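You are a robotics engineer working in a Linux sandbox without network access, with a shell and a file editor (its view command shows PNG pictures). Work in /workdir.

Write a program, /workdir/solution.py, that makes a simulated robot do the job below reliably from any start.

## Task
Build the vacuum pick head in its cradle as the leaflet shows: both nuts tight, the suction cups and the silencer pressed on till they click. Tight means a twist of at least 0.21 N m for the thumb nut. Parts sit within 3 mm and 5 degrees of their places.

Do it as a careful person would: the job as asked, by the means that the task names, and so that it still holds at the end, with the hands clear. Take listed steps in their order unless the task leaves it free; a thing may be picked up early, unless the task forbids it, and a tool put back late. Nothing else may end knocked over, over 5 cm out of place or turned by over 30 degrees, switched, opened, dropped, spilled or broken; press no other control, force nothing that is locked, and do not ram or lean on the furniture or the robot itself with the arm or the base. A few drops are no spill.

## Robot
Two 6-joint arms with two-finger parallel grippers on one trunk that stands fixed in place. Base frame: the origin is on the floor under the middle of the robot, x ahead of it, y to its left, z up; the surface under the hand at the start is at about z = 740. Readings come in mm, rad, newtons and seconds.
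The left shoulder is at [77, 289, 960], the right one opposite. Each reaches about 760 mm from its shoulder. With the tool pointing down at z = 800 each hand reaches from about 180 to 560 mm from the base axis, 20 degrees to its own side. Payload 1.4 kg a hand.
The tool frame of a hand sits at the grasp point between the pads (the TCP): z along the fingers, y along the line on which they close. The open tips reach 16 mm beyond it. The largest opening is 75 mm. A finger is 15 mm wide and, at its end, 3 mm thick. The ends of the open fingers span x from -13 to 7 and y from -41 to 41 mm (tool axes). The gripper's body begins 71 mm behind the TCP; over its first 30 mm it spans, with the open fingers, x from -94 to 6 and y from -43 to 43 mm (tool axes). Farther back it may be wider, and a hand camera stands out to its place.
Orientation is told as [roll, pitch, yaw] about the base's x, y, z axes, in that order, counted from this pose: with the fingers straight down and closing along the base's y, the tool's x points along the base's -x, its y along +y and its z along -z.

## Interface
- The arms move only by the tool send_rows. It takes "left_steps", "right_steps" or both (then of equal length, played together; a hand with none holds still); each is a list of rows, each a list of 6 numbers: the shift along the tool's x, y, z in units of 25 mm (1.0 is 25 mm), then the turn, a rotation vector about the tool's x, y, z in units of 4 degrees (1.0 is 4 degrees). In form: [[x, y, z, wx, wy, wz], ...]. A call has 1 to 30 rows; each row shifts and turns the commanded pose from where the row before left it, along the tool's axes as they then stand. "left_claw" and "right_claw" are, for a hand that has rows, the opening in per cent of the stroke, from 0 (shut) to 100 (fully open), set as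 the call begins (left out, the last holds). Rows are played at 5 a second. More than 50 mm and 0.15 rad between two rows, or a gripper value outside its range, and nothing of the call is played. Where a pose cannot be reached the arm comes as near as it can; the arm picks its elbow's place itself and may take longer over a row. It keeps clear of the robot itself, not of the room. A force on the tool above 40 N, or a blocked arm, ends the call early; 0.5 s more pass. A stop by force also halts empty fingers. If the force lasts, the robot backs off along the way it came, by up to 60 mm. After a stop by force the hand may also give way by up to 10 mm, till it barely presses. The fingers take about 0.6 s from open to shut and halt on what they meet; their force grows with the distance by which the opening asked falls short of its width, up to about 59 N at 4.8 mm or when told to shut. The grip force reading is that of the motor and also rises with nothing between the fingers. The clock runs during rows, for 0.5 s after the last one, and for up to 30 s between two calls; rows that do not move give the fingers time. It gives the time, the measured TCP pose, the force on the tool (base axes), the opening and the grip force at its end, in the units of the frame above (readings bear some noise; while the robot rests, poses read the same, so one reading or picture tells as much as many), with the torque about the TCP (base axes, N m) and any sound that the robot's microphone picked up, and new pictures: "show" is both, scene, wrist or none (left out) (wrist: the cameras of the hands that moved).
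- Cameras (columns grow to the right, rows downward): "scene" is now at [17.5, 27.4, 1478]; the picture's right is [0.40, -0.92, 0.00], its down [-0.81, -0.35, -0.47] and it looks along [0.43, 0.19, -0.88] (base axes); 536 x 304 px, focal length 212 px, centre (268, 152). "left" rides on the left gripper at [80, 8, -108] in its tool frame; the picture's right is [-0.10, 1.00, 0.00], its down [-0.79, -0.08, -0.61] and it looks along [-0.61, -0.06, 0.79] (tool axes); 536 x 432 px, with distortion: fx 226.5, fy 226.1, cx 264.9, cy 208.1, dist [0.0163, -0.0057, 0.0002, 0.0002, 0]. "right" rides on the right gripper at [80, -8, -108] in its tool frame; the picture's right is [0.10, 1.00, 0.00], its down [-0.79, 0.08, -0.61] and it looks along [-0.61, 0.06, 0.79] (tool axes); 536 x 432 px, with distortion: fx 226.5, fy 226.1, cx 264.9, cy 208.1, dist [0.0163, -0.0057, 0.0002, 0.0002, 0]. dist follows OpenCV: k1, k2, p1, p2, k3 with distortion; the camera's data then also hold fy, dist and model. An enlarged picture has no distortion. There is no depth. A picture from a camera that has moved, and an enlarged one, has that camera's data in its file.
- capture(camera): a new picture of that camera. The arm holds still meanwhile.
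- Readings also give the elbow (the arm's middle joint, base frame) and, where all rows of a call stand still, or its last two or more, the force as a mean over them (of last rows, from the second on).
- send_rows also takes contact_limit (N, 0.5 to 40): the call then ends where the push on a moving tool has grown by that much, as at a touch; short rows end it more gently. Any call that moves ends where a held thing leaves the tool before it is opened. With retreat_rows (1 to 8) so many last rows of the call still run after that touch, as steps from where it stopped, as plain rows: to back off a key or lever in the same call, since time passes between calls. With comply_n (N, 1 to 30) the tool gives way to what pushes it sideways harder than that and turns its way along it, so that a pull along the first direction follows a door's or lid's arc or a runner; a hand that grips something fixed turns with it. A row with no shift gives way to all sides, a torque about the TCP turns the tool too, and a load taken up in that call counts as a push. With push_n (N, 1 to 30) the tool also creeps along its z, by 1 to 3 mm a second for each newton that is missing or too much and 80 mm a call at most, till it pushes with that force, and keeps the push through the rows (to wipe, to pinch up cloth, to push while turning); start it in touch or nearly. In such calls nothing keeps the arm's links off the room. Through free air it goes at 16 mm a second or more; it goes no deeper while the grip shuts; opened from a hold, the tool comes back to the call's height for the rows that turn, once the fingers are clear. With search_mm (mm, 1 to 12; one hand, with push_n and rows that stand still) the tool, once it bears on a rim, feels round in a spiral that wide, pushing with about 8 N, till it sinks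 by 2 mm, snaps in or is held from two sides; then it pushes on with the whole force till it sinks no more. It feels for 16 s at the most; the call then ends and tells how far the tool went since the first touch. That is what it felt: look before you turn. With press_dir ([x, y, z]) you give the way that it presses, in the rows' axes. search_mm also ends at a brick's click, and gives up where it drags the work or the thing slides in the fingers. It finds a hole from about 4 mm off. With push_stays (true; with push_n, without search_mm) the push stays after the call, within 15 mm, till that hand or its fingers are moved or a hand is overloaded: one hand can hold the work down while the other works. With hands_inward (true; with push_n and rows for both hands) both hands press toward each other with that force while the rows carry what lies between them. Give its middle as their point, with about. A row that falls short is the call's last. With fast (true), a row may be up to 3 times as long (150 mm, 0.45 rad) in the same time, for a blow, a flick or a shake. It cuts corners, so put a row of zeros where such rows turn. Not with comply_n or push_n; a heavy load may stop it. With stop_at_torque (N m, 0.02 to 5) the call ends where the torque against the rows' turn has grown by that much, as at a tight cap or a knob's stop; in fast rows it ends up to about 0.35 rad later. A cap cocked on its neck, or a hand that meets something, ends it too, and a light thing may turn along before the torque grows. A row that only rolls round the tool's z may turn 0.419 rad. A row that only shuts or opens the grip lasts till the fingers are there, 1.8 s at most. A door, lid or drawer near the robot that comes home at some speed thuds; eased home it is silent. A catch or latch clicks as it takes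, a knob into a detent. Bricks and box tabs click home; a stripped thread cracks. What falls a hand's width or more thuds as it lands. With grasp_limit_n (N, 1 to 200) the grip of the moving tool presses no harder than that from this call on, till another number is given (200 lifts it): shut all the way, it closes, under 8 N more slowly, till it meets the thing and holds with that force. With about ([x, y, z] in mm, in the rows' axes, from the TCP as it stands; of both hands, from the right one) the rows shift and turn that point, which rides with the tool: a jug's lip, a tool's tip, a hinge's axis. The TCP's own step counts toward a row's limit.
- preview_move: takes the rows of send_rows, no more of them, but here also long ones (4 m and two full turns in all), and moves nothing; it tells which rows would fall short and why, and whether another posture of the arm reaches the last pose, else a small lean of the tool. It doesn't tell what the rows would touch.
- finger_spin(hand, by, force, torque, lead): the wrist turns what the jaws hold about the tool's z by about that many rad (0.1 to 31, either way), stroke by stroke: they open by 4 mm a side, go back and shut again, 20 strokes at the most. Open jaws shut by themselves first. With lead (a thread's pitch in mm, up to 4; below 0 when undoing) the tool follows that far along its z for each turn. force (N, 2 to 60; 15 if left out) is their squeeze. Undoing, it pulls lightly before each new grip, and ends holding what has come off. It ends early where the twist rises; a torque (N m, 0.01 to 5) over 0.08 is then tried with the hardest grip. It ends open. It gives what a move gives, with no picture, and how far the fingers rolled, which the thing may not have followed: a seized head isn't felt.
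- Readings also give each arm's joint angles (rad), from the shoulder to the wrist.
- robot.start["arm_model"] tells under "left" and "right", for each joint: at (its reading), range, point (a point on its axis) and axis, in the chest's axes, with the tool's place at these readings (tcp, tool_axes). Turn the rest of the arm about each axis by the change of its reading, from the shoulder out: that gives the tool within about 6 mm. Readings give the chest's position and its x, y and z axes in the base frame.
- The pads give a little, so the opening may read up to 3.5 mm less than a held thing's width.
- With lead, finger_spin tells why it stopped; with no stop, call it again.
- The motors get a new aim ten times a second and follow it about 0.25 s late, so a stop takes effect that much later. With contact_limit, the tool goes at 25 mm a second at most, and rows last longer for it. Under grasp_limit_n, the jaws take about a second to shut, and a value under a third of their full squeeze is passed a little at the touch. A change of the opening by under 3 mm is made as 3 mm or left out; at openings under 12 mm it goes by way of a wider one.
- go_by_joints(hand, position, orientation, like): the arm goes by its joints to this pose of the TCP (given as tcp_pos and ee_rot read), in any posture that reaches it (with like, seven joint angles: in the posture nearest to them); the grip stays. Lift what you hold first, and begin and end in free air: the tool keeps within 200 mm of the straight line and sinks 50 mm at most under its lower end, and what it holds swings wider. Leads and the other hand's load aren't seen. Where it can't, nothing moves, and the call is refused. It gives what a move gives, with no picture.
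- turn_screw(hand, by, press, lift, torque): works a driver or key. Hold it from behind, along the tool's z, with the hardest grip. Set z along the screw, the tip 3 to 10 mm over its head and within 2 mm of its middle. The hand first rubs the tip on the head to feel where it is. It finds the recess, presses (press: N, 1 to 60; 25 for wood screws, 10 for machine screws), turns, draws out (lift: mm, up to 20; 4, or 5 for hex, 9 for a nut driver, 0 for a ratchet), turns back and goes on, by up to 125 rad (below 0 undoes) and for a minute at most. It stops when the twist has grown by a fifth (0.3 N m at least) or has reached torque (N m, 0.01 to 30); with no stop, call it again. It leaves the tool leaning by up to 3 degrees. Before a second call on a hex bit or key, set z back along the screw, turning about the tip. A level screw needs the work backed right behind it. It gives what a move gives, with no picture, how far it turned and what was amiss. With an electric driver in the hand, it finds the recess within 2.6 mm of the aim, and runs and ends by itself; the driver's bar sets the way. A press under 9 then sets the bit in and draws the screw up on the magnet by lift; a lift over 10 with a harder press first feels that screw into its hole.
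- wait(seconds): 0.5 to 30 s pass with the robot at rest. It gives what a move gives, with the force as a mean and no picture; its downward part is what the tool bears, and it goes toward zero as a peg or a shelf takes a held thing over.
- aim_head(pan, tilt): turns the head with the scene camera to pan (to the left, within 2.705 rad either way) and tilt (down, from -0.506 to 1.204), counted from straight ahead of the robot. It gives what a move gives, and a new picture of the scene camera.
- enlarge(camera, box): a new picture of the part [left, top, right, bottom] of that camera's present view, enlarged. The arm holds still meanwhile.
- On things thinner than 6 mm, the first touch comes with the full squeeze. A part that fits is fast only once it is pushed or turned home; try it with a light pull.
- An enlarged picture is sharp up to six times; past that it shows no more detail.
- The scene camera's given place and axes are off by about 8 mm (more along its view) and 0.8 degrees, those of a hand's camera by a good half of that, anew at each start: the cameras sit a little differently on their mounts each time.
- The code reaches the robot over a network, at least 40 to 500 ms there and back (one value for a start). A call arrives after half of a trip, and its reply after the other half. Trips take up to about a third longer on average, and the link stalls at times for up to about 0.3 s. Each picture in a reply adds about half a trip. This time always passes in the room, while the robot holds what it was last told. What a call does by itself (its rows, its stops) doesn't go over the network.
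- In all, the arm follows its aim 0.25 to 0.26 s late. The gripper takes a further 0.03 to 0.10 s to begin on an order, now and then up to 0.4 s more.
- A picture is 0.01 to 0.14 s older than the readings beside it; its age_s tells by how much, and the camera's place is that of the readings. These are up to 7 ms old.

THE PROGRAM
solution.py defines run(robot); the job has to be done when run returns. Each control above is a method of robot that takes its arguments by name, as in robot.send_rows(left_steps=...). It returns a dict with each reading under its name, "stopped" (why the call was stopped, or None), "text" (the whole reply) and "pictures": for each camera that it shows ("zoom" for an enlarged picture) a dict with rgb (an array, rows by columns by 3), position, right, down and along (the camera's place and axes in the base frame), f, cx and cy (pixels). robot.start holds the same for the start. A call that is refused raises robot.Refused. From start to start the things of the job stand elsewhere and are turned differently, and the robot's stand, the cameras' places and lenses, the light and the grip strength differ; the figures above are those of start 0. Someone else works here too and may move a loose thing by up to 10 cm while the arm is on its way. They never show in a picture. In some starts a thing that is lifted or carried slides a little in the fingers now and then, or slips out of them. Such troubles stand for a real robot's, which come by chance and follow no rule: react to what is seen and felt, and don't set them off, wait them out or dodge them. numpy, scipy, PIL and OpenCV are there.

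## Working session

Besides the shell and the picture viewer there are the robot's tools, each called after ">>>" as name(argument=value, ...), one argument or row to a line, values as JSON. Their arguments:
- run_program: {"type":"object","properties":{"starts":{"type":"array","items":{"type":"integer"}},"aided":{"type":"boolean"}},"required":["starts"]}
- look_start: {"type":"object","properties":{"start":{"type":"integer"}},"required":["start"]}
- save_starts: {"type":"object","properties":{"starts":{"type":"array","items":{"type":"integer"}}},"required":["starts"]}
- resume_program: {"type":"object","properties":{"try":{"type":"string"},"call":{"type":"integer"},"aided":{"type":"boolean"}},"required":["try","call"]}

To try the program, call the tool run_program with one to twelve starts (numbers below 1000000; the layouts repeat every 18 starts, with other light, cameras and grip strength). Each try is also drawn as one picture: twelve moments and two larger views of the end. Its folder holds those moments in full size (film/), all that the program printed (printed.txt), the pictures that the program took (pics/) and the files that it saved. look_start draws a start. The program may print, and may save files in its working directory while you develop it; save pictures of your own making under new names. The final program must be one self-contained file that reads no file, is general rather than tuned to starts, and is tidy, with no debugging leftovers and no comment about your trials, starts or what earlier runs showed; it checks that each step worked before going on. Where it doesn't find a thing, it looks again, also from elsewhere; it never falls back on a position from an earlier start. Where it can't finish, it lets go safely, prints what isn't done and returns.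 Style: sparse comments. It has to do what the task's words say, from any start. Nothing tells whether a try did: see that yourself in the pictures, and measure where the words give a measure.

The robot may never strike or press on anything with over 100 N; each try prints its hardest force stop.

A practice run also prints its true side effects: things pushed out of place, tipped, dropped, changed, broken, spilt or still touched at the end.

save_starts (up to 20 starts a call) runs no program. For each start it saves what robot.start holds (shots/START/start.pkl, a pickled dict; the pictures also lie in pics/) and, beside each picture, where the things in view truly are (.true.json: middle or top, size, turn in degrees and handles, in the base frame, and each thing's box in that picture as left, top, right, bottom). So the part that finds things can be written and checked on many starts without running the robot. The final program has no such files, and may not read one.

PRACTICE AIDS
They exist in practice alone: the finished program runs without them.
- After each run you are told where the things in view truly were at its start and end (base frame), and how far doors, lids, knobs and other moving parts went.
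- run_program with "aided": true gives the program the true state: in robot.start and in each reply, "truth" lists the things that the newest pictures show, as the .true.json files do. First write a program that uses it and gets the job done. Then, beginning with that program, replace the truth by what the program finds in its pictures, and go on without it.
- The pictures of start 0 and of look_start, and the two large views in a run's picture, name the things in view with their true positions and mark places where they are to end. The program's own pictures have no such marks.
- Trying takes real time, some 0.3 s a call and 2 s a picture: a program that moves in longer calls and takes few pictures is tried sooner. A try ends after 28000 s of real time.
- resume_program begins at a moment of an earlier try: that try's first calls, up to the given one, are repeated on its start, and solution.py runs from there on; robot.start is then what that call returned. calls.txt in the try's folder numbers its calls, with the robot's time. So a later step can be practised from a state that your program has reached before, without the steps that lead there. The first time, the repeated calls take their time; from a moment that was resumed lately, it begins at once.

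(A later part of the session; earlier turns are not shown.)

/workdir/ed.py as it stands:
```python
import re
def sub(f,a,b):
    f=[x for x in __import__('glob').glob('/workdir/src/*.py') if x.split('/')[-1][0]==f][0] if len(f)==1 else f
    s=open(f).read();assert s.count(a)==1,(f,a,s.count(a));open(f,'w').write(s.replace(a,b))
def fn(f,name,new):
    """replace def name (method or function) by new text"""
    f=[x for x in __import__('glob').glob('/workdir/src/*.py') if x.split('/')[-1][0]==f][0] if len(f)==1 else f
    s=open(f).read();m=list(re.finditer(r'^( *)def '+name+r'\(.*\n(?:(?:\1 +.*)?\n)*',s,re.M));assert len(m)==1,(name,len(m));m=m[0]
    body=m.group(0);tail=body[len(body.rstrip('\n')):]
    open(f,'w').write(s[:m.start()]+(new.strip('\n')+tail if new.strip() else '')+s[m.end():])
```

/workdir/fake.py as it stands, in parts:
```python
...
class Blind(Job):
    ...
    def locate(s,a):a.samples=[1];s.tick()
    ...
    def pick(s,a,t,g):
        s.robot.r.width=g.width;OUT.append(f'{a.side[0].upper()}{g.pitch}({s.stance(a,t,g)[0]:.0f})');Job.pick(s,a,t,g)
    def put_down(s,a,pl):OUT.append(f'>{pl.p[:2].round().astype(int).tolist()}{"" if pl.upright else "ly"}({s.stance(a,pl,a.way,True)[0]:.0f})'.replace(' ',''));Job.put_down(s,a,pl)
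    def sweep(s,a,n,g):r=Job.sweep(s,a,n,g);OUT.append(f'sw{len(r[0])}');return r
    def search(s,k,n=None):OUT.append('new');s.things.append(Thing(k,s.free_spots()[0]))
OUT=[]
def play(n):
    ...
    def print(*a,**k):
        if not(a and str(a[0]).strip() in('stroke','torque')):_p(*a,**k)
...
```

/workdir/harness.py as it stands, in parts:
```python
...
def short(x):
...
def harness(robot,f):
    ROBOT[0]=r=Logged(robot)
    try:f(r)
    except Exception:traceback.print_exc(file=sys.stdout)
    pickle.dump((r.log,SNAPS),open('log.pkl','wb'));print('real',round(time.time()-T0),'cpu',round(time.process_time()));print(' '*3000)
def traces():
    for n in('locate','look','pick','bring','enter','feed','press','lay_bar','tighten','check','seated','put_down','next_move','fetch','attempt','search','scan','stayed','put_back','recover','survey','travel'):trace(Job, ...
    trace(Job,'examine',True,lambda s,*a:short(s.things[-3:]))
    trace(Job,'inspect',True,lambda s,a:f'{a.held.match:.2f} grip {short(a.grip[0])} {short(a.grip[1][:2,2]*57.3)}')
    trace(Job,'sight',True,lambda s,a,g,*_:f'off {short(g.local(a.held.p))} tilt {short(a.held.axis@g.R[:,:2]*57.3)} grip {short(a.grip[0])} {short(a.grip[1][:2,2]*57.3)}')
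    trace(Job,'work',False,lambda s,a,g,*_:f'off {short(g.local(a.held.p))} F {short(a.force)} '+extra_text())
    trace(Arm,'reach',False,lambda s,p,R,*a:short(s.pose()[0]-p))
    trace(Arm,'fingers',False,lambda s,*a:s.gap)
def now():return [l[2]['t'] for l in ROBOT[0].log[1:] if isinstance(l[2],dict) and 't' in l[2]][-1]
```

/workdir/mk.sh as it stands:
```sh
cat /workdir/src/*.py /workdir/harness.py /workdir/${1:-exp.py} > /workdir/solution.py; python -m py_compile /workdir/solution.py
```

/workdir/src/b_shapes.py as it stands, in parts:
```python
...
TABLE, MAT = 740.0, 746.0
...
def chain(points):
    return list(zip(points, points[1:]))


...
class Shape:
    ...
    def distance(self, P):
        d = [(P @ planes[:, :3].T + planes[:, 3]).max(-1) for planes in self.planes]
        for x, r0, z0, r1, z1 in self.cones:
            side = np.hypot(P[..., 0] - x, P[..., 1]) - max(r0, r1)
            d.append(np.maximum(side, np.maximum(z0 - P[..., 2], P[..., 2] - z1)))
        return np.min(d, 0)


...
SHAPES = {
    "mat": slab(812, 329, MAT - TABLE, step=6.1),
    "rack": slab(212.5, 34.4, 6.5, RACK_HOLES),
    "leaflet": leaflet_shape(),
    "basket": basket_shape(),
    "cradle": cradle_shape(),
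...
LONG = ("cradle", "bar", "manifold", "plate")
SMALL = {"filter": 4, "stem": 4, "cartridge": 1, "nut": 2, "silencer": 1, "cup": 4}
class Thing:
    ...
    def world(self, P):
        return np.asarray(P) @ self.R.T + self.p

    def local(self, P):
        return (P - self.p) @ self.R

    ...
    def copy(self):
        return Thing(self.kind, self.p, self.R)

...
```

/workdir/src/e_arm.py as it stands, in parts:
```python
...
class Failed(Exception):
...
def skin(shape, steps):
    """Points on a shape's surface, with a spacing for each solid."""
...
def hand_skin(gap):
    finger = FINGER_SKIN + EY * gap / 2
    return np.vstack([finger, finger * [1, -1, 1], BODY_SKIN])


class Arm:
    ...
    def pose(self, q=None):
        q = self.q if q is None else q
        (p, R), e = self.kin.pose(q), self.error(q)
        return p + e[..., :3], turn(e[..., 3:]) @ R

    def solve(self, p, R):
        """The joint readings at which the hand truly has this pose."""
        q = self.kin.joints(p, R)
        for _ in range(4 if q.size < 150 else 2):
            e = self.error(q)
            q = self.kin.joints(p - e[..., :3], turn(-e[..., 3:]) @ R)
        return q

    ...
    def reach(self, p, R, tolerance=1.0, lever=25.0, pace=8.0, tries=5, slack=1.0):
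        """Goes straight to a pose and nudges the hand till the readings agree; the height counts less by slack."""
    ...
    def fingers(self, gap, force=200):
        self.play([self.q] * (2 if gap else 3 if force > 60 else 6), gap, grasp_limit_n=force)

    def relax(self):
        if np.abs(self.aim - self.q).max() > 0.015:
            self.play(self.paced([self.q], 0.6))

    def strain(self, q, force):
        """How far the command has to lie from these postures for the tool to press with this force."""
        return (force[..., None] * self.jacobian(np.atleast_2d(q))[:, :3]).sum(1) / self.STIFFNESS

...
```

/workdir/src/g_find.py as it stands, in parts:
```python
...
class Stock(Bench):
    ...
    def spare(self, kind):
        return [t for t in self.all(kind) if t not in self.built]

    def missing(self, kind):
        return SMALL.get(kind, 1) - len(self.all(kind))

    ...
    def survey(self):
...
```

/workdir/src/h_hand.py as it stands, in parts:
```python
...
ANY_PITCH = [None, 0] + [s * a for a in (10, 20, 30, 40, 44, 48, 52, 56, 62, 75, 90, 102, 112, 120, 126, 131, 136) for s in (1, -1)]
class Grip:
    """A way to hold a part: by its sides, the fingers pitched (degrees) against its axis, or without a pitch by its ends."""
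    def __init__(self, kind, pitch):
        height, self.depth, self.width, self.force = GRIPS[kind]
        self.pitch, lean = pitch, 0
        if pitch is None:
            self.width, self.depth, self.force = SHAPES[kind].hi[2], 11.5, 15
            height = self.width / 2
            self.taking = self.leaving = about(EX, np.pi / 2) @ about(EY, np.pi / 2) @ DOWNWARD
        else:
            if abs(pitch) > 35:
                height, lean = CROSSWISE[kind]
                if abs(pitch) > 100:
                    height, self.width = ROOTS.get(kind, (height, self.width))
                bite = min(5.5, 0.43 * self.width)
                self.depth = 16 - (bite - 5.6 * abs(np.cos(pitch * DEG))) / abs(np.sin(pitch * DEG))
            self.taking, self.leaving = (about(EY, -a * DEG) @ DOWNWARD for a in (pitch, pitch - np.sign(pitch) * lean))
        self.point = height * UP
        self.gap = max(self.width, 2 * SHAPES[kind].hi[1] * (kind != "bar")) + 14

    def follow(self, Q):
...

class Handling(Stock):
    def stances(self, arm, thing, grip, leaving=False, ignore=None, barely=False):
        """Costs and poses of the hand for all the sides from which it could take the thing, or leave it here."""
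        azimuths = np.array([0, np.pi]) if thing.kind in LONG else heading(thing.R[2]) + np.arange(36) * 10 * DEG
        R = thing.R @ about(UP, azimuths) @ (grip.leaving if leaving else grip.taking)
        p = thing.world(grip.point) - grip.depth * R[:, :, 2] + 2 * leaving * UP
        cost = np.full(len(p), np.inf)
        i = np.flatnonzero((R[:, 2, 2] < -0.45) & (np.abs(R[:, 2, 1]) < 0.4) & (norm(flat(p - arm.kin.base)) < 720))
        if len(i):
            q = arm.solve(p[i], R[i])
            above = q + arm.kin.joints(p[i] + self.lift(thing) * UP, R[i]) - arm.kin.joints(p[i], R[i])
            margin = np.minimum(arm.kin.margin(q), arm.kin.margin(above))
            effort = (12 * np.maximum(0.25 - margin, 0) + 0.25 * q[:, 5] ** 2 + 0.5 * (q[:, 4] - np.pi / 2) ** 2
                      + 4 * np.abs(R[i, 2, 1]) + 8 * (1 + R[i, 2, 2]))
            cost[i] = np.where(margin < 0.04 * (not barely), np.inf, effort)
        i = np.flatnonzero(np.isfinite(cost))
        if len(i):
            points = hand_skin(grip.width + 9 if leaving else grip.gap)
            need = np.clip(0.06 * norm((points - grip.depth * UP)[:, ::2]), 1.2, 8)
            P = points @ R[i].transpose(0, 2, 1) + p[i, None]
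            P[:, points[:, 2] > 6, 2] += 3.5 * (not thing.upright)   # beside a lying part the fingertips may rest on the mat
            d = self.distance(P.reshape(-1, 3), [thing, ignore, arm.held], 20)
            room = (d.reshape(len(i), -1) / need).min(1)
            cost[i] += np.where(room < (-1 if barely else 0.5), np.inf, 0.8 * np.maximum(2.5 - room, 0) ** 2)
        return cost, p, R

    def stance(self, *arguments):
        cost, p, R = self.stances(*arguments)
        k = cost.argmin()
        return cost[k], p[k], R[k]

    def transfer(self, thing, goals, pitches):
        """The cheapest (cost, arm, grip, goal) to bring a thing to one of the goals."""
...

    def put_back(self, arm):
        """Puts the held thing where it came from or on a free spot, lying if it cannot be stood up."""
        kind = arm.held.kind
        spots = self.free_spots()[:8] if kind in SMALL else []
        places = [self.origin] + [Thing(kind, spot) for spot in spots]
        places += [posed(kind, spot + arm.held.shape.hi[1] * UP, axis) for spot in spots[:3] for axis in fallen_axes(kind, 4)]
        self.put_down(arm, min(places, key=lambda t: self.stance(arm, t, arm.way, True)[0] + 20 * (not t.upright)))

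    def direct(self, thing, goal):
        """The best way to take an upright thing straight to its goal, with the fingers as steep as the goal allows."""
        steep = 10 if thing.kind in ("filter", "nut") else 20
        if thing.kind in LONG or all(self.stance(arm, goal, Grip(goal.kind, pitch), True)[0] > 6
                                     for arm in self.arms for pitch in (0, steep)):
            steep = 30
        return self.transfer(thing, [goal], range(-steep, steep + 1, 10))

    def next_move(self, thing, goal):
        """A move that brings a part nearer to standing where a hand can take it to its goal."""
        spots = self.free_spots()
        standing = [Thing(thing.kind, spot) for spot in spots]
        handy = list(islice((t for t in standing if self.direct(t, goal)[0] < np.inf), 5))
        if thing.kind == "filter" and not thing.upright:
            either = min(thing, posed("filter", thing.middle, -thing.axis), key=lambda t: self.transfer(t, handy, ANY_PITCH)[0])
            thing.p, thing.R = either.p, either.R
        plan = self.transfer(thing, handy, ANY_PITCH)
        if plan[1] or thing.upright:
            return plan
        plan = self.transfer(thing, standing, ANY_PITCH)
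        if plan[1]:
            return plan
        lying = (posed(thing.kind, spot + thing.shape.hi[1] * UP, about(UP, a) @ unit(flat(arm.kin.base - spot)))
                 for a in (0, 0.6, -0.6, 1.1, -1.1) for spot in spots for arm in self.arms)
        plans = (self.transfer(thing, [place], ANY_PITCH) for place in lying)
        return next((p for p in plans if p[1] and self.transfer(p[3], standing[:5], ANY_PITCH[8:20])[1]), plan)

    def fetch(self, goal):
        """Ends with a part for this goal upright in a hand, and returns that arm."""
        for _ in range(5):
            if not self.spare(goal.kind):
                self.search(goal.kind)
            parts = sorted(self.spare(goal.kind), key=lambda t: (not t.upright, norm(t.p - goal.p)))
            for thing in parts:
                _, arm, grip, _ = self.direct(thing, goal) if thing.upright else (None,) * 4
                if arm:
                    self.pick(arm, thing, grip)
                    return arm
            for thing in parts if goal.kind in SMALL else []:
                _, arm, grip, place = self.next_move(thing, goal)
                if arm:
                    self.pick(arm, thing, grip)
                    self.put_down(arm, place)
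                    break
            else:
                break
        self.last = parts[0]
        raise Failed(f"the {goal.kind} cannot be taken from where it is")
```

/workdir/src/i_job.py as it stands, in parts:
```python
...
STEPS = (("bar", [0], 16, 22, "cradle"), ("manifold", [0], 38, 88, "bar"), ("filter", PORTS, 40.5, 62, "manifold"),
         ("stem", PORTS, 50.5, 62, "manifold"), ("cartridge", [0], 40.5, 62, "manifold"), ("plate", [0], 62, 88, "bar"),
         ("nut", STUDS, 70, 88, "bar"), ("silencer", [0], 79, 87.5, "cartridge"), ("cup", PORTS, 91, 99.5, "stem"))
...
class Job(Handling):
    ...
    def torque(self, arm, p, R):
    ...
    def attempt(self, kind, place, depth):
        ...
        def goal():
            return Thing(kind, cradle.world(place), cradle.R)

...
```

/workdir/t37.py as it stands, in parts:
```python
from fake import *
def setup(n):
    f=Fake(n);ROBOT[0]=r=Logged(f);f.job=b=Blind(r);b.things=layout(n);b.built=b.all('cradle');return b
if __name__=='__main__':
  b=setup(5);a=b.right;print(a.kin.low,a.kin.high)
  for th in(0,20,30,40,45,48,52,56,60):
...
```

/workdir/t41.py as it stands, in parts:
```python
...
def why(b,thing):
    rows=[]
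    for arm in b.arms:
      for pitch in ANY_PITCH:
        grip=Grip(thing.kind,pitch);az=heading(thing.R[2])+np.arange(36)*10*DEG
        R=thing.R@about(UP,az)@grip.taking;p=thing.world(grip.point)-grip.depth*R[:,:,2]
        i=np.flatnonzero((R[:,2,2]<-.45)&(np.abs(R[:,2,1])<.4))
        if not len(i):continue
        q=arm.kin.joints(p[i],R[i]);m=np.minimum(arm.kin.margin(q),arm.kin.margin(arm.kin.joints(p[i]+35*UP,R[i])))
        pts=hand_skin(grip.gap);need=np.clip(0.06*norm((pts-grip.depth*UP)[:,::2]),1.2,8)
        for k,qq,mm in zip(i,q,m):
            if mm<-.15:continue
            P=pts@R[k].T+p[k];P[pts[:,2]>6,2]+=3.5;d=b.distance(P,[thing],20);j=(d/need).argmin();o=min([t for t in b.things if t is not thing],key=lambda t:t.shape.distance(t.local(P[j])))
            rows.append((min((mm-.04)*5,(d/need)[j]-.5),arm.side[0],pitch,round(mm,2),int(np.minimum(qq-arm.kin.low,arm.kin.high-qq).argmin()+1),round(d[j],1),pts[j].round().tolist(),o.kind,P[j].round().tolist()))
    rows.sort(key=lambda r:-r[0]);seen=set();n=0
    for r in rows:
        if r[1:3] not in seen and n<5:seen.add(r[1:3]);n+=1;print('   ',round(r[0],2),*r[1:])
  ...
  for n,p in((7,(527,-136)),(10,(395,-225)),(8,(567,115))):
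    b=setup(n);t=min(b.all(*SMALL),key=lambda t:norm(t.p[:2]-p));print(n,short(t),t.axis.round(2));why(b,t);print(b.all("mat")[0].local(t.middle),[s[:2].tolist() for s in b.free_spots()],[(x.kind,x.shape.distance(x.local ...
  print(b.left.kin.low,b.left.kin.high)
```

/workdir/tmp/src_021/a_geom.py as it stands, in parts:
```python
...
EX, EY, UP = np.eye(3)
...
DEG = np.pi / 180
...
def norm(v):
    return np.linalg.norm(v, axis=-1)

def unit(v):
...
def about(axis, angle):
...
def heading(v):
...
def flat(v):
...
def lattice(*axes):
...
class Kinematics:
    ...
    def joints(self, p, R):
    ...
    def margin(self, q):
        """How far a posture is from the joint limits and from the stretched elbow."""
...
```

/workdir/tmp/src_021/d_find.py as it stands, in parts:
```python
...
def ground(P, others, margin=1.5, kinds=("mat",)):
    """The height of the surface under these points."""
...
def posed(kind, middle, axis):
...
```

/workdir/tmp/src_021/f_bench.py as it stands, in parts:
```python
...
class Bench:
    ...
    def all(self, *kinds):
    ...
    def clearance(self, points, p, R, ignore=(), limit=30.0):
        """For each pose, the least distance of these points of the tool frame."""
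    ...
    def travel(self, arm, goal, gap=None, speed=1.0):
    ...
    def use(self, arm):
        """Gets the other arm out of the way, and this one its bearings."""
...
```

View /workdir/tmp/a.png

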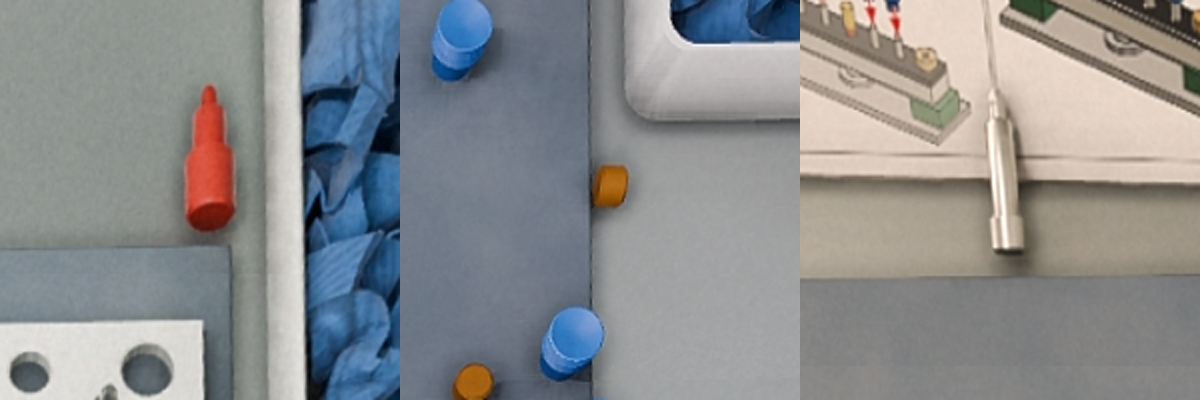

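```bash
cd /workdir && cat > e5.py <<'EOF'
from ed import *
sub('h','''        azimuths = np.array([0, np.pi]) if thing.kind in LONG else heading(thing.R[2]) + np.arange(36) * 10 * DEG
''','''        step = 180 if thing.kind in LONG else 10 if thing.upright else 5
        azimuths = heading(thing.R[2]) * (thing.kind in SMALL) + np.arange(0, 360, step) * DEG
''')
sub('h','(-1 if barely else 0.5)','(-1 if barely else self.caution)')
sub('h','class Handling(Stock):\n','class Handling(Stock):\n    caution = 0.5\n\n')
sub('h','for a in (0, 0.6, -0.6, 1.1, -1.1) for spot','for a in (0, 0.7, -0.7, 1.4, -1.4, 2.1, -2.1) for spot')
fn('h','fetch','''
    def fetch(self, goal):
        """Ends with a part for this goal upright in a hand, and returns that arm."""
        self.caution = 0.5
        for _ in range(7):
            if not self.spare(goal.kind):
                self.search(goal.kind)
            parts = sorted(self.spare(goal.kind), key=lambda t: (not t.upright, norm(t.p - goal.p)))
            for thing in parts:
                _, arm, grip, _ = self.direct(thing, goal) if thing.upright else (None,) * 4
                if arm:
                    self.pick(arm, thing, grip)
                    return arm
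            for thing in parts if goal.kind in SMALL else []:
                _, arm, grip, place = self.next_move(thing, goal)
                if arm:
                    self.pick(arm, thing, grip)
                    self.put_down(arm, place)
                    break
            else:
                if self.caution < 0:
                    break
                self.caution -= 0.4
        self.last = parts[0]
        raise Failed(f"the {goal.kind} cannot be taken from where it is")
''')
sub('fake.py',"{s.stance(a,t,g)[0]:.0f})');Job.pick","{s.stance(a,t,g)[0]:.0f})'+'*'*(s.caution<.5));Job.pick")
EOF
python e5.py; export OMP_NUM_THREADS=1; (timeout 550 python fake.py 7 10 > tmp/f1.txt 2>&1 &  timeout 550 python fake.py 8 5 > tmp/f2.txt 2>&1; wait); cat tmp/f1.txt tmp/f2.txt | grep -v "stroke\|torque"
```

```text
7  | bar L0(0) | man L0(0) | fil L10(0) L0(0) L0(0) L0(0) | ste L0(0) L0(0) L20(1) L75(3) >[405,-16]ly(1) R-48(5) >[266,16](4) L0(0) | car !!the cartridge cannot be taken from where it is cartridge[527.0,-136.5,749.0]/90.0 | pla L0(0) | nut L0(0) sw6 L0(0) sw13 | sil L-10(4) | cup L0(0) L0(0) L10(0) L-10(1) sim 883 cpu 107
10  | bar L0(0) | man L0(0) | fil R-10(0) L-10(2) L-10(2) L-48(7)* >[266,244](1) L-10(0)* | ste L10(0) R-20(2) L20(1) L102(2) >[275,267]ly(1) R-48(3) >[338,-44](3) L0(0) | car R10(0) >[434,16](0) L10(0) | pla L0(0) | nut R0(0) sw13 L0(0) sw13 | sil L0(0) | cup L20(0) R-20(1) L-20(4) L20(3) sim 1071 cpu 104
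8  | bar L0(0) | man L0(0) | fil L0(0) R-10(0) L-10(2) R0(0) >[266,76](0) L0(0) | ste L20(0) R20(0) R0(0) >[266,76](0) L0(0) L90(7)* >[278,97]ly(1) R-40(8)* >[266,-92](3) !!no clear way for the right arm stem[277.8,97.5,788.0]/90.0 | car R-20(1) | pla L0(0) | nut L0(0) sw13 L-10(1) sw13 | sil L0(0) | cup R20(0) L20(0) R0(0) >[278,-44](0) L0(0) R0(0) >[266,28](0) L0(0) sim 1068 cpu 72
5  | bar L10(0) | man L10(0) | fil L-10(3) L10(0) R0(0) >[266,4](0) L0(0) R0(0) >[278,-32](0) L-10(0) | ste L0(0) L40(4) >[266,-44](2) L0(0) R44(2) >[266,28](2) L0(0) R52(4) >[254,88](3) L-10(0) | car R131(4) >[263,-186]ly(3) L-48(6) >[374,52](3) L0(0) | pla L20(1) | nut L10(0) sw13 R0(0) >[290,-8](0) L30(1) sw8 | sil R20(0) >[266,28](0) L0(0) | cup L20(0) L20(1) R30(1) >[374,4](1) L10(0) R10(0) >[278,4](0) L20(1) sim 1253 cpu 38
```

```bash
cd /workdir && cat > e6.py <<'EOF'
from ed import *
fn('h','free_spots','''
    def free_spots(self, arms):
        """Places on the mat with room around them, the handiest for these arms first."""
        P = lattice(np.arange(230, 520, 12.0), np.arange(-300, 600, 12.0), [MAT + 5])
        room = np.min([t.shape.distance(t.local(P)) for t in self.things if t.kind != "mat"], 0)
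        far = np.max([norm(flat(P - arm.kin.base)) for arm in arms], 0)
        merit = np.minimum(room, 90) - 0.25 * np.maximum(far - 430, 0)
        usable, spots = (room > 26) & (far < 580) & (ground(P, self.things, -28) == MAT), []
        for k in np.argsort(-merit):
            if usable[k] and all(norm(P[k] - spot) > 50 for spot in spots):
                spots.append(P[k] - 5 * UP)
        return spots[:14]

    def lying(self, kind, spots, count):
        return [posed(kind, spot + SHAPES[kind].hi[1] * UP, about(UP, a) @ EX)
                for spot in spots for a in np.arange(count) * 2 * np.pi / count]
''')
fn('h','put_back','''
    def put_back(self, arm):
        """Puts the held thing where it came from or on a free spot, lying if it cannot be stood up."""
        kind = arm.held.kind
        spots = self.free_spots([arm])[:8] if kind in SMALL else []
        places = [self.origin] + [Thing(kind, spot) for spot in spots] + self.lying(kind, spots[:3], 4)
        self.put_down(arm, min(places, key=lambda t: self.stance(arm, t, arm.way, True)[0] + 20 * (not t.upright)))
''')
fn('h','next_move','''
    def next_move(self, thing, goal):
        """A move that brings a part nearer to standing where a hand can take it to its goal."""
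        kind, shared = thing.kind, self.free_spots(self.arms)
        spots = shared + [spot for arm in self.arms for spot in self.free_spots([arm])[:6]]
        standing = [Thing(kind, spot) for spot in spots]
        handy = list(islice((t for t in standing if self.direct(t, goal)[0] < np.inf), 8))
        if thing.upright:
            return self.transfer(thing, handy, ANY_PITCH)
        if kind == "filter":
            either = min(thing, posed(kind, thing.middle, -thing.axis), key=lambda t: self.transfer(t, handy, ANY_PITCH)[0])
            thing.p, thing.R = either.p, either.R
        raisable = (t for t in self.lying(kind, spots[::-1], 12) if self.transfer(t, standing, (-44, -48, -52, 56, 62))[0] < 12)
        central = self.lying(kind, [spot for spot in shared[:3] if norm(spot - thing.middle) > 120], 6)
        for places in (handy, standing, islice(raisable, 16), central):
            plan = self.transfer(thing, list(places), ANY_PITCH)
            if plan[1]:
                break
        return plan
''')
sub('fake.py',"s.free_spots()[0]","s.free_spots(s.arms)[0]")
sub('t41.py',"b.free_spots()","b.free_spots(b.arms)")
EOF
python e6.py; export OMP_NUM_THREADS=1; (timeout 550 python fake.py 7 10 11 3 1 15 > tmp/f1.txt 2>&1 &  timeout 550 python fake.py 8 5 13 6 17 4 > tmp/f2.txt 2>&1; wait); cat tmp/f1.txt tmp/f2.txt | grep -v "stroke\|torque"
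```

```text
7  | bar L0(0) | man L0(0) | fil L10(0) L0(0) L0(0) L0(0) | ste L0(0) L0(0) L20(1) !!the stem cannot be taken from where it is stem[527.3,243.5,744.6]/48.0 | car !!the cartridge cannot be taken from where it is cartridge[527.0,-136.5,749.0]/90.0 | pla L0(0) | nut L0(0) sw6 L0(0) sw13 | sil L-10(4) | cup L0(0) L0(0) L10(0) L-10(1) sim 770 cpu 12
10  | bar L0(0) | man L0(0) | fil R-10(0) L-10(2) L-10(2) !!the filter cannot be taken from where it is filter[395.1,-224.9,747.0]/90.0 | ste L10(0) R-20(2) L20(1) !!the stem cannot be taken from where it is stem[565.6,46.0,746.5]/77.0 | car !!the cartridge cannot be taken from where it is cartridge[515.5,-180.9,746.0] | pla L0(0) | nut R0(0) sw13 L0(0) sw13 | sil L0(0) | cup L20(0) R-20(1) L-20(4) L20(3) sim 826 cpu 19
11  | bar L0(0) | man L10(0) | fil !!the filter cannot be taken from where it is filter[399.4,-208.3,746.0] !!the filter cannot be taken from where it is filter[562.4,-203.3,746.0] !!the filter cannot be taken from where it is filter[558.4,-242.3,746.0] !!the filter cannot be taken from where it is filter[419.4,-249.3,746.0] | ste L20(0) !!the stem cannot be taken from where it is stem[649.4,-8.3,746.0] !!the stem cannot be taken from where it is stem[647.4,-99.3,746.0] !!the stem cannot be taken from where it is stem[704.4,-142.3,740.0] | car L0(0) | pla L10(0) | nut L0(0) sw13 L30(1) sw7 | sil !!the silencer cannot be taken from where it is silencer[460.5,-237.1,746.0] | cup L20(2) !!the cup cannot be taken from where it is cup[528.4,-106.3,746.0] !!the cup cannot be taken from where it is cup[551.6,-169.4,746.0] !!the cup cannot be taken from where it is cup[503.4,-216.3,746.0] sim 493 cpu 34
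3  | bar L10(0) | man L10(0) | fil R-10(0) !!the filter cannot be taken from where it is filter[482.5,-145.9,746.0] !!the filter cannot be taken from where it is filter[438.5,-238.9,746.0] !!the filter cannot be taken from where it is filter[363.5,-250.9,746.0] | ste R-20(4) L-20(4) !!the stem cannot be taken from where it is stem[672.5,-222.9,740.0] !!the stem cannot be taken from where it is stem[616.5,-251.9,746.0] | car !!the cartridge cannot be taken from where it is cartridge[619.5,-288.9,746.0] | pla L10(0) | nut R-10(0) sw10 !!the nut cannot be taken from where it is nut[399.8,-306.8,746.0] | sil !!the silencer cannot be taken from where it is silencer[464.5,-266.9,746.0] | cup L20(0) L20(0) L20(2) !!the cup cannot be taken from where it is cup[335.2,-285.4,746.0] sim 505 cpu 25
1  | bar L0(0) | man L0(0) | fil R0(0) R0(0) !!the filter cannot be taken from where it is filter[321.5,-220.6,746.0] !!the filter cannot be taken from where it is filter[341.5,-287.6,746.0] | ste R-20(4) R0(0) !!the stem cannot be taken from where it is stem[596.5,-64.6,746.0] !!the stem cannot be taken from where it is stem[684.5,-157.6,740.0] | car R20(0) | pla L0(0) | nut R0(0) sw13 !!the nut cannot be taken from where it is nut[398.4,-299.7,746.0] | sil R20(0) | cup R10(0) R20(0) R-20(1) !!the cup cannot be taken from where it is cup[491.5,-238.4,746.0] sim 600 cpu 18
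Traceback (most recent call last):
  File "/workdir/fake.py", line 69, in <module>
    for n in sys.argv[1:]:play(int(n))
                          ~~~~^^^^^^^^
  File "/workdir/fake.py", line 59, in play
    try:a=b.mount(g,rim-z);b.finish(a,b.last,g)
          ~~~~~~~^^^^^^^^^
  File "/workdir/src/i_job.py", line 257, in mount
    arm = self.fetch(Thing(kind, goal.p + (depth - 3) * (kind == "filter") * UP, goal.R))
  File "/workdir/src/h_hand.py", line 250, in fetch
    self.search(goal.kind)
    ~~~~~~~~~~~^^^^^^^^^^^
  File "/workdir/fake.py", line 51, in search
    def search(s,k,n=None):OUT.append('new');s.things.append(Thing(k,s.free_spots(s.arms)[0]))
                                                                     ~~~~~~~~~~~~~~~~~~~~^^^
IndexError: list index out of range
8  | bar L0(0) | man L0(0) | fil L0(0) R-10(0) L-10(2) !!the filter cannot be taken from where it is filter[398.2,-254.2,746.0] | ste L20(0) R20(0) !!the stem cannot be taken from where it is stem[475.2,-196.2,746.0] !!the stem cannot be taken from where it is stem[567.4,115.6,745.0]/58.0 | car R-20(1) | pla L0(0) | nut L0(0) sw13 L-10(1) sw13 | sil L0(0) | cup R20(0) L20(0) !!the cup cannot be taken from where it is cup[311.2,-216.2,746.0] !!the cup cannot be taken from where it is cup[339.7,-267.3,746.0] sim 737 cpu 21
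5  | bar L10(0) | man L10(0) | fil L-10(3) L10(0) !!the filter cannot be taken from where it is filter[428.9,-148.5,746.0] !!the filter cannot be taken from where it is filter[416.9,-189.5,746.0] | ste L0(0) !!the stem cannot be taken from where it is stem[662.9,212.5,746.0] !!the stem cannot be taken from where it is stem[642.9,-17.5,746.0] !!the stem cannot be taken from where it is stem[701.9,-94.5,740.0] | car !!the cartridge cannot be taken from where it is cartridge[677.4,-151.4,749.0]/90.0 | pla L20(1) | nut L10(0) sw13 !!the nut cannot be taken from where it is nut[462.6,-194.7,746.0] | sil !!the silencer cannot be taken from where it is silencer[566.2,-144.0,746.0] | cup L20(0) L20(1) !!the cup cannot be taken from where it is cup[570.9,-19.5,746.0] !!the cup cannot be taken from where it is cup[499.1,-116.0,746.0] sim 433 cpu 21
13  | bar L0(0) | man L20(1) | fil L10(0) !!the filter cannot be taken from where it is filter[390.8,-167.1,746.0] !!the filter cannot be taken from where it is filter[356.8,-207.1,746.0] !!the filter cannot be taken from where it is filter[445.8,-236.1,746.0] | ste L-20(4) !!the stem cannot be taken from where it is stem[621.8,-3.1,746.0] !!the stem cannot be taken from where it is stem[545.8,-90.1,746.0] !!the stem cannot be taken from where it is stem[579.8,-186.1,746.0] | car !!the cartridge cannot be taken from where it is cartridge[634.3,-226.2,749.0]/90.0 | pla L0(0) | nut L-10(1) sw11 !!the nut cannot be taken from where it is nut[472.2,-147.6,746.0] | sil !!the silencer cannot be taken from where it is silencer[474.4,-242.0,746.0] | cup L20(1) L-20(3) L10(0) !!the cup cannot be taken from where it is cup[377.8,-243.1,746.0] sim 445 cpu 28
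Traceback (most recent call last):
  File "/workdir/fake.py", line 69, in <module>
    for n in sys.argv[1:]:play(int(n))
                          ~~~~^^^^^^^^
  File "/workdir/fake.py", line 59, in play
    try:a=b.mount(g,rim-z);b.finish(a,b.last,g)
          ~~~~~~~^^^^^^^^^
  File "/workdir/src/i_job.py", line 257, in mount
    arm = self.fetch(Thing(kind, goal.p + (depth - 3) * (kind == "filter") * UP, goal.R))
  File "/workdir/src/h_hand.py", line 250, in fetch
    self.search(goal.kind)
    ~~~~~~~~~~~^^^^^^^^^^^
  File "/workdir/fake.py", line 51, in search
    def search(s,k,n=None):OUT.append('new');s.things.append(Thing(k,s.free_spots(s.arms)[0]))
                                                                     ~~~~~~~~~~~~~~~~~~~~^^^
IndexError: list index out of range
```

```bash
cd /workdir && sed -i 's/(ground(P, self.things, -28) == MAT)/(ground(P, self.things, -28) > TABLE)/' src/h_hand.py; cat > fk.sh <<'EOF'
export OMP_NUM_THREADS=1; (timeout 560 python fake.py $1 > tmp/f1.txt 2>&1 &  timeout 560 python fake.py $2 > tmp/f2.txt 2>&1; wait); cat tmp/f1.txt tmp/f2.txt | grep -v "stroke\|torque" | sed -E 's/ [LR]-?[0-3]?0\([0-3]\)//g; s/ >\[[-0-9,]*\]\([0-2]\)/ >/g'
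EOF
sh fk.sh "7 10 11 3 1 15" "8 5 13 6 17 4"
```

```text
7  | bar | man | fil | ste L75(3) >[338,120]ly(0) L62(4) >[338,-60](7) !!no clear way for the left arm stem[337.5,120.0,788.0]/90.0 | car !!the cartridge cannot be taken from where it is cartridge[527.0,-136.5,749.0]/90.0 | pla | nut sw6 sw13 | sil L-10(4) | cup sim 813 cpu 109
10  | bar | man | fil L-48(7)* >* | ste L112(2) >[266,0]ly(1) R-48(5) >[326,-48](3) | car > | pla | nut sw13 sw13 | sil | cup L-20(4) sim 1067 cpu 71
11  | bar | man | fil > > > > | ste R44(3) > L-20(5) R40(2) > L-20(5) R48(3) > | car | pla | nut sw13 sw7 | sil > | cup > > > sim 1263 cpu 39
3  | bar | man | fil > > > | ste R-20(4) L-20(4) R40(2) > > | car > | pla | nut sw10 > sw13 | sil > | cup > sim 1236 cpu 32
1  | bar | man | fil > > | ste R-20(4) > R40(3) > | car | pla | nut sw13 > sw8 | sil | cup > sim 1114 cpu 26
15  | bar | man | fil | ste R90(2) >[230,0]ly(1) L-44(4) >[434,120](3) R-90(0) >[371,-132]ly(0) L-44(4) >[434,120](3) | car | pla | nut sw13 new sw13 | sil | cup sim 1042 cpu 74
8  | bar | man | fil > | ste > L90(7)* >[314,57]ly(0) R-44(3)* >[518,24](3)* | car | pla | nut sw13 sw13 | sil | cup > > sim 1126 cpu 110
5  | bar | man | fil > > | ste L40(4) > R44(2) > R52(4) >[422,12](3) | car R131(4) >[354,-96]ly(2) L-52(5) >[410,-144](6) | pla | nut sw13 > sw8 | sil > | cup > > sim 1238 cpu 54
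13  | bar | man | fil > > > | ste L-20(4) R40(2) > > > | car R120(2) >[362,-168]ly(1) R62(5) >[338,24](5) !!no clear way for the right arm cartridge[362.5,-168.0,789.8]/90.0 | pla | nut sw11 > sw13 | sil > | cup > sim 1225 cpu 60
6  | bar | man | fil > > > | ste R40(2) > > new | car > | pla | nut sw13 sw10 | sil > | cup > sim 1192 cpu 30
17  | bar | man | fil | ste R48(4) > R-90(1) >[419,-72]ly(0) L-48(3) >[242,168](3) !!no clear way for the left arm stem[419.2,-72.3,788.0]/90.0 | car | pla | nut sw13 sw13 | sil | cup sim 961 cpu 49
4  | bar | man | fil > | ste L-20(4) > R-48(5) >[278,60](4) | car | pla | nut sw10 sw13 | sil | cup sim 990 cpu 17
```

```bash
cd /workdir && sed -i 's/np.arange(36)\*10\*DEG/np.arange(72)*5*DEG/' t41.py && cat > t43.py <<'EOF'
from t41 import *
b=setup(7);t=b.all('cartridge')[0];why(b,t)
for c in(.5,.1,-.3):
    b.caution=c;print(c,[(a.side,p,round(b.stance(a,t,Grip(t.kind,p))[0],1)) for a in b.arms for p in ANY_PITCH if b.stance(a,t,Grip(t.kind,p))[0]<99])
import fake
r0=Bench.route
def route(s,arm,goal,gap):
    try:return r0(s,arm,goal,gap)
    except Failed:
        print('route',arm.q,goal,arm.pose(np.array([arm.q,goal]))[0]);raise
Bench.route=route
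fake.print=lambda *a,**k:None
for n in(17,13):
  try:fake.STEPS=STEPS[:5];play(n)
  except Exception as e:print(e)
EOF
OMP_NUM_THREADS=1 python t43.py | grep -v stroke
```

```text
    -0.48 r 102 -0.02 4 0.0 [7.0, -35.0, -28.0] basket [523.0, -157.0, 796.0]
    -0.7 l 90 -0.1 3 0.4 [-47.0, -35.0, -28.0] basket [605.0, -155.0, 797.0]
    -0.7 l 102 -0.1 3 0.0 [7.0, -35.0, -28.0] basket [523.0, -157.0, 796.0]
    -0.7 r 90 -0.1 4 0.4 [-47.0, -35.0, -28.0] basket [605.0, -155.0, 797.0]
    -0.82 l 112 -0.1 3 -0.8 [7.0, -35.0, -28.0] basket [516.0, -158.0, 793.0]
0.5 []
0.1 []
-0.3 []
route [ 0.95   0.639  1.876 -0.023  1.976  0.221] [ 1.012  0.808  1.777  1.26   1.955 -0.416] [[382.546 -53.351 799.166]
 [242.    157.553 823.049]]
route [0.232 1.15  0.967 1.476 1.311 0.129] [ 0.857  0.372  2.514 -0.757  1.557 -0.008] [[ 399.666 -170.014  801.195]
 [ 331.177   15.869  819.42 ]]
```

```bash
cd /workdir && cat > e7.py <<'EOF'
from ed import *
fn('f','route','''
    def raised(self, arm, q, height, draw):
        """A posture with the hand lifted toward this height as far as the joints allow, drawn in if it is far out."""
        p, R = arm.kin.pose(q)
        inward = unit(flat(arm.kin.base - p)) * (norm(flat(p - arm.kin.base)) > 400) + EX * (p[0] < 290)
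        share, draws = lattice([1, 0.7, 0.4], [draw, draw + 0.4, draw + 1]).T[:, :, None]
        options = arm.kin.joints(p + max(height - p[2], 0) * share * (UP + draws * inward), R)
        return next(iter(options[arm.kin.margin(options) > 0.03]), q)

    def route(self, arm, goal, gap):
        """Postures that lead to the goal well clear of everything."""
        points = hand_skin(max(gap or 0, arm.gap))
        if arm.held is not None:
            points = np.vstack([points, skin(arm.held.shape, (10,)) @ arm.grip[1].T + arm.grip[0]])
        p, R = arm.pose(np.array([arm.q, goal]))
        room = self.clearance(points, p, R, [arm.held])
        best = -12, None
        for height, draw in [(0, 0)] + [(h, d) for h in (820, 850, 880, 915, 950) for d in (0, 0.6)]:
            a, b = (self.raised(arm, q, height, draw) for q in (arm.q, goal))
            vias = [a, self.raised(arm, (a + b) / 2, height, 0), b, goal]
            at, turned_ = arm.pose(np.vstack([np.linspace(a, b, 3 + int(norm(b - a) / 0.05)) for a, b in chain([arm.q] + vias)]))
            need = np.minimum(22, (room - 1 + 0.3 * norm(at[:, None] - p)).min(1))
            spare = (self.clearance(points, at, turned_, [arm.held]) - need).min()
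            if spare > best[0]:
                best = spare, vias
            if spare >= 0:
                break
        if best[1] is None:
            raise Failed(f"no clear way for the {arm.side} arm")
        return best[1]
''')
sub('h','if abs(pitch) > 100:','if abs(pitch) > 115:')
sub('h','''        self.gap = max(self.width, 2 * SHAPES[kind].hi[1] * (kind != "bar")) + 14
''','''        self.gap = self.width + 10 if abs(pitch or 0) > 70 else max(self.width, 2 * SHAPES[kind].hi[1] * (kind != "bar")) + 14
''')
sub('h','self.caution -= 0.4','self.caution = 0.1 if self.caution > 0.1 else -0.8')
EOF
python e7.py; sh fk.sh "7 17" "13 16 5"
```

```text
7  | bar | man | fil | ste L75(3) >[338,120]ly(0) L62(4) >[338,-60](7) | car R112(5) >[366,-108]ly(0) L-52(6) >[266,24](6) | pla | nut sw6 sw13 | sil L-10(4) | cup sim 975 cpu 64
17  | bar | man | fil | ste R48(4) > R-90(1) >[419,-72]ly(0) L-48(3) >[242,168](3) | car | pla | nut sw13 sw13 | sil | cup sim 1007 cpu 46
13  | bar | man | fil > > > | ste L-20(4) R40(2) > > > | car R120(2) >[362,-168]ly(1) R62(5) >[338,24](5) | pla | nut sw11 > sw13 | sil > | cup > sim 1278 cpu 58
16  | bar | man | fil | ste | car | pla | nut sw13 sw13 | sil | cup sim 892 cpu 9
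5  | bar | man | fil > > | ste L40(4) > R44(2) > R52(4) >[422,12](3) | car R131(4) >[354,-96]ly(2) L-52(5) >[410,-144](6) | pla | nut sw13 > sw8 | sil > | cup > > sim 1239 cpu 49
```

```bash
cd /workdir && cat > exp.py <<'EOF'
class Abort(Exception):pass
class Dev(Job):
    fails=0
    def spare(s,k):
        P=Job.spare(s,k);return [t for t in P if not t.upright] or ([s.last] if s.last in P else P)
    def recover(s,g):
        s.fails+=1
        if s.fails>5 or now()>1200:raise Abort()
        return Job.recover(s,g)
def job(robot):
    b=Dev(robot);c=[t['centre'][:2] for t in robot.start['truth'] if t['name']=='build cradle'][0]
    b.survey();cr=b.built[0];print([short(t) for t in b.things if t.kind in SMALL and not t.upright],{k:b.missing(k) for k in SMALL if b.missing(k)})
    for kind,places,z,rim,_ in STEPS:
        x=places[int(c[0])%len(places)] if kind!='nut' else min(places,key=lambda x:abs(norm(cr.world([x,0,0])-b.left.kin.base)-430))
        b.attempt(kind,[x,0,z],rim-z)
    if list(c) in([401,290],[370,250]):
        a=b.left;nut=[t for t in b.built if t.kind=='nut'][0];g=nut.copy();p,R=b.sweep(a,nut,g);b.use(a);b.travel(a,a.solve(p[0]+25*UP,R[0]),46);b.locate(a)
        if c[0]==401:globals()['TIGHT']=1.5;b.torque(a,p,R)
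        else:a.reach(p[0],R[0])
        a.fingers(0,40)
        for f in(5,10,15,20):a.play([a.q+a.strain(a.q,g*cr.R[:,1])[0] for g in(f-4,f-2,f)],fast=True);print(f,short(a.reading[0]),short(a.force))
        a.relax();a.fingers(44)
def run(robot):
    traces();harness(robot,job)
EOF
sh mk.sh
```

```text
(no output)
```

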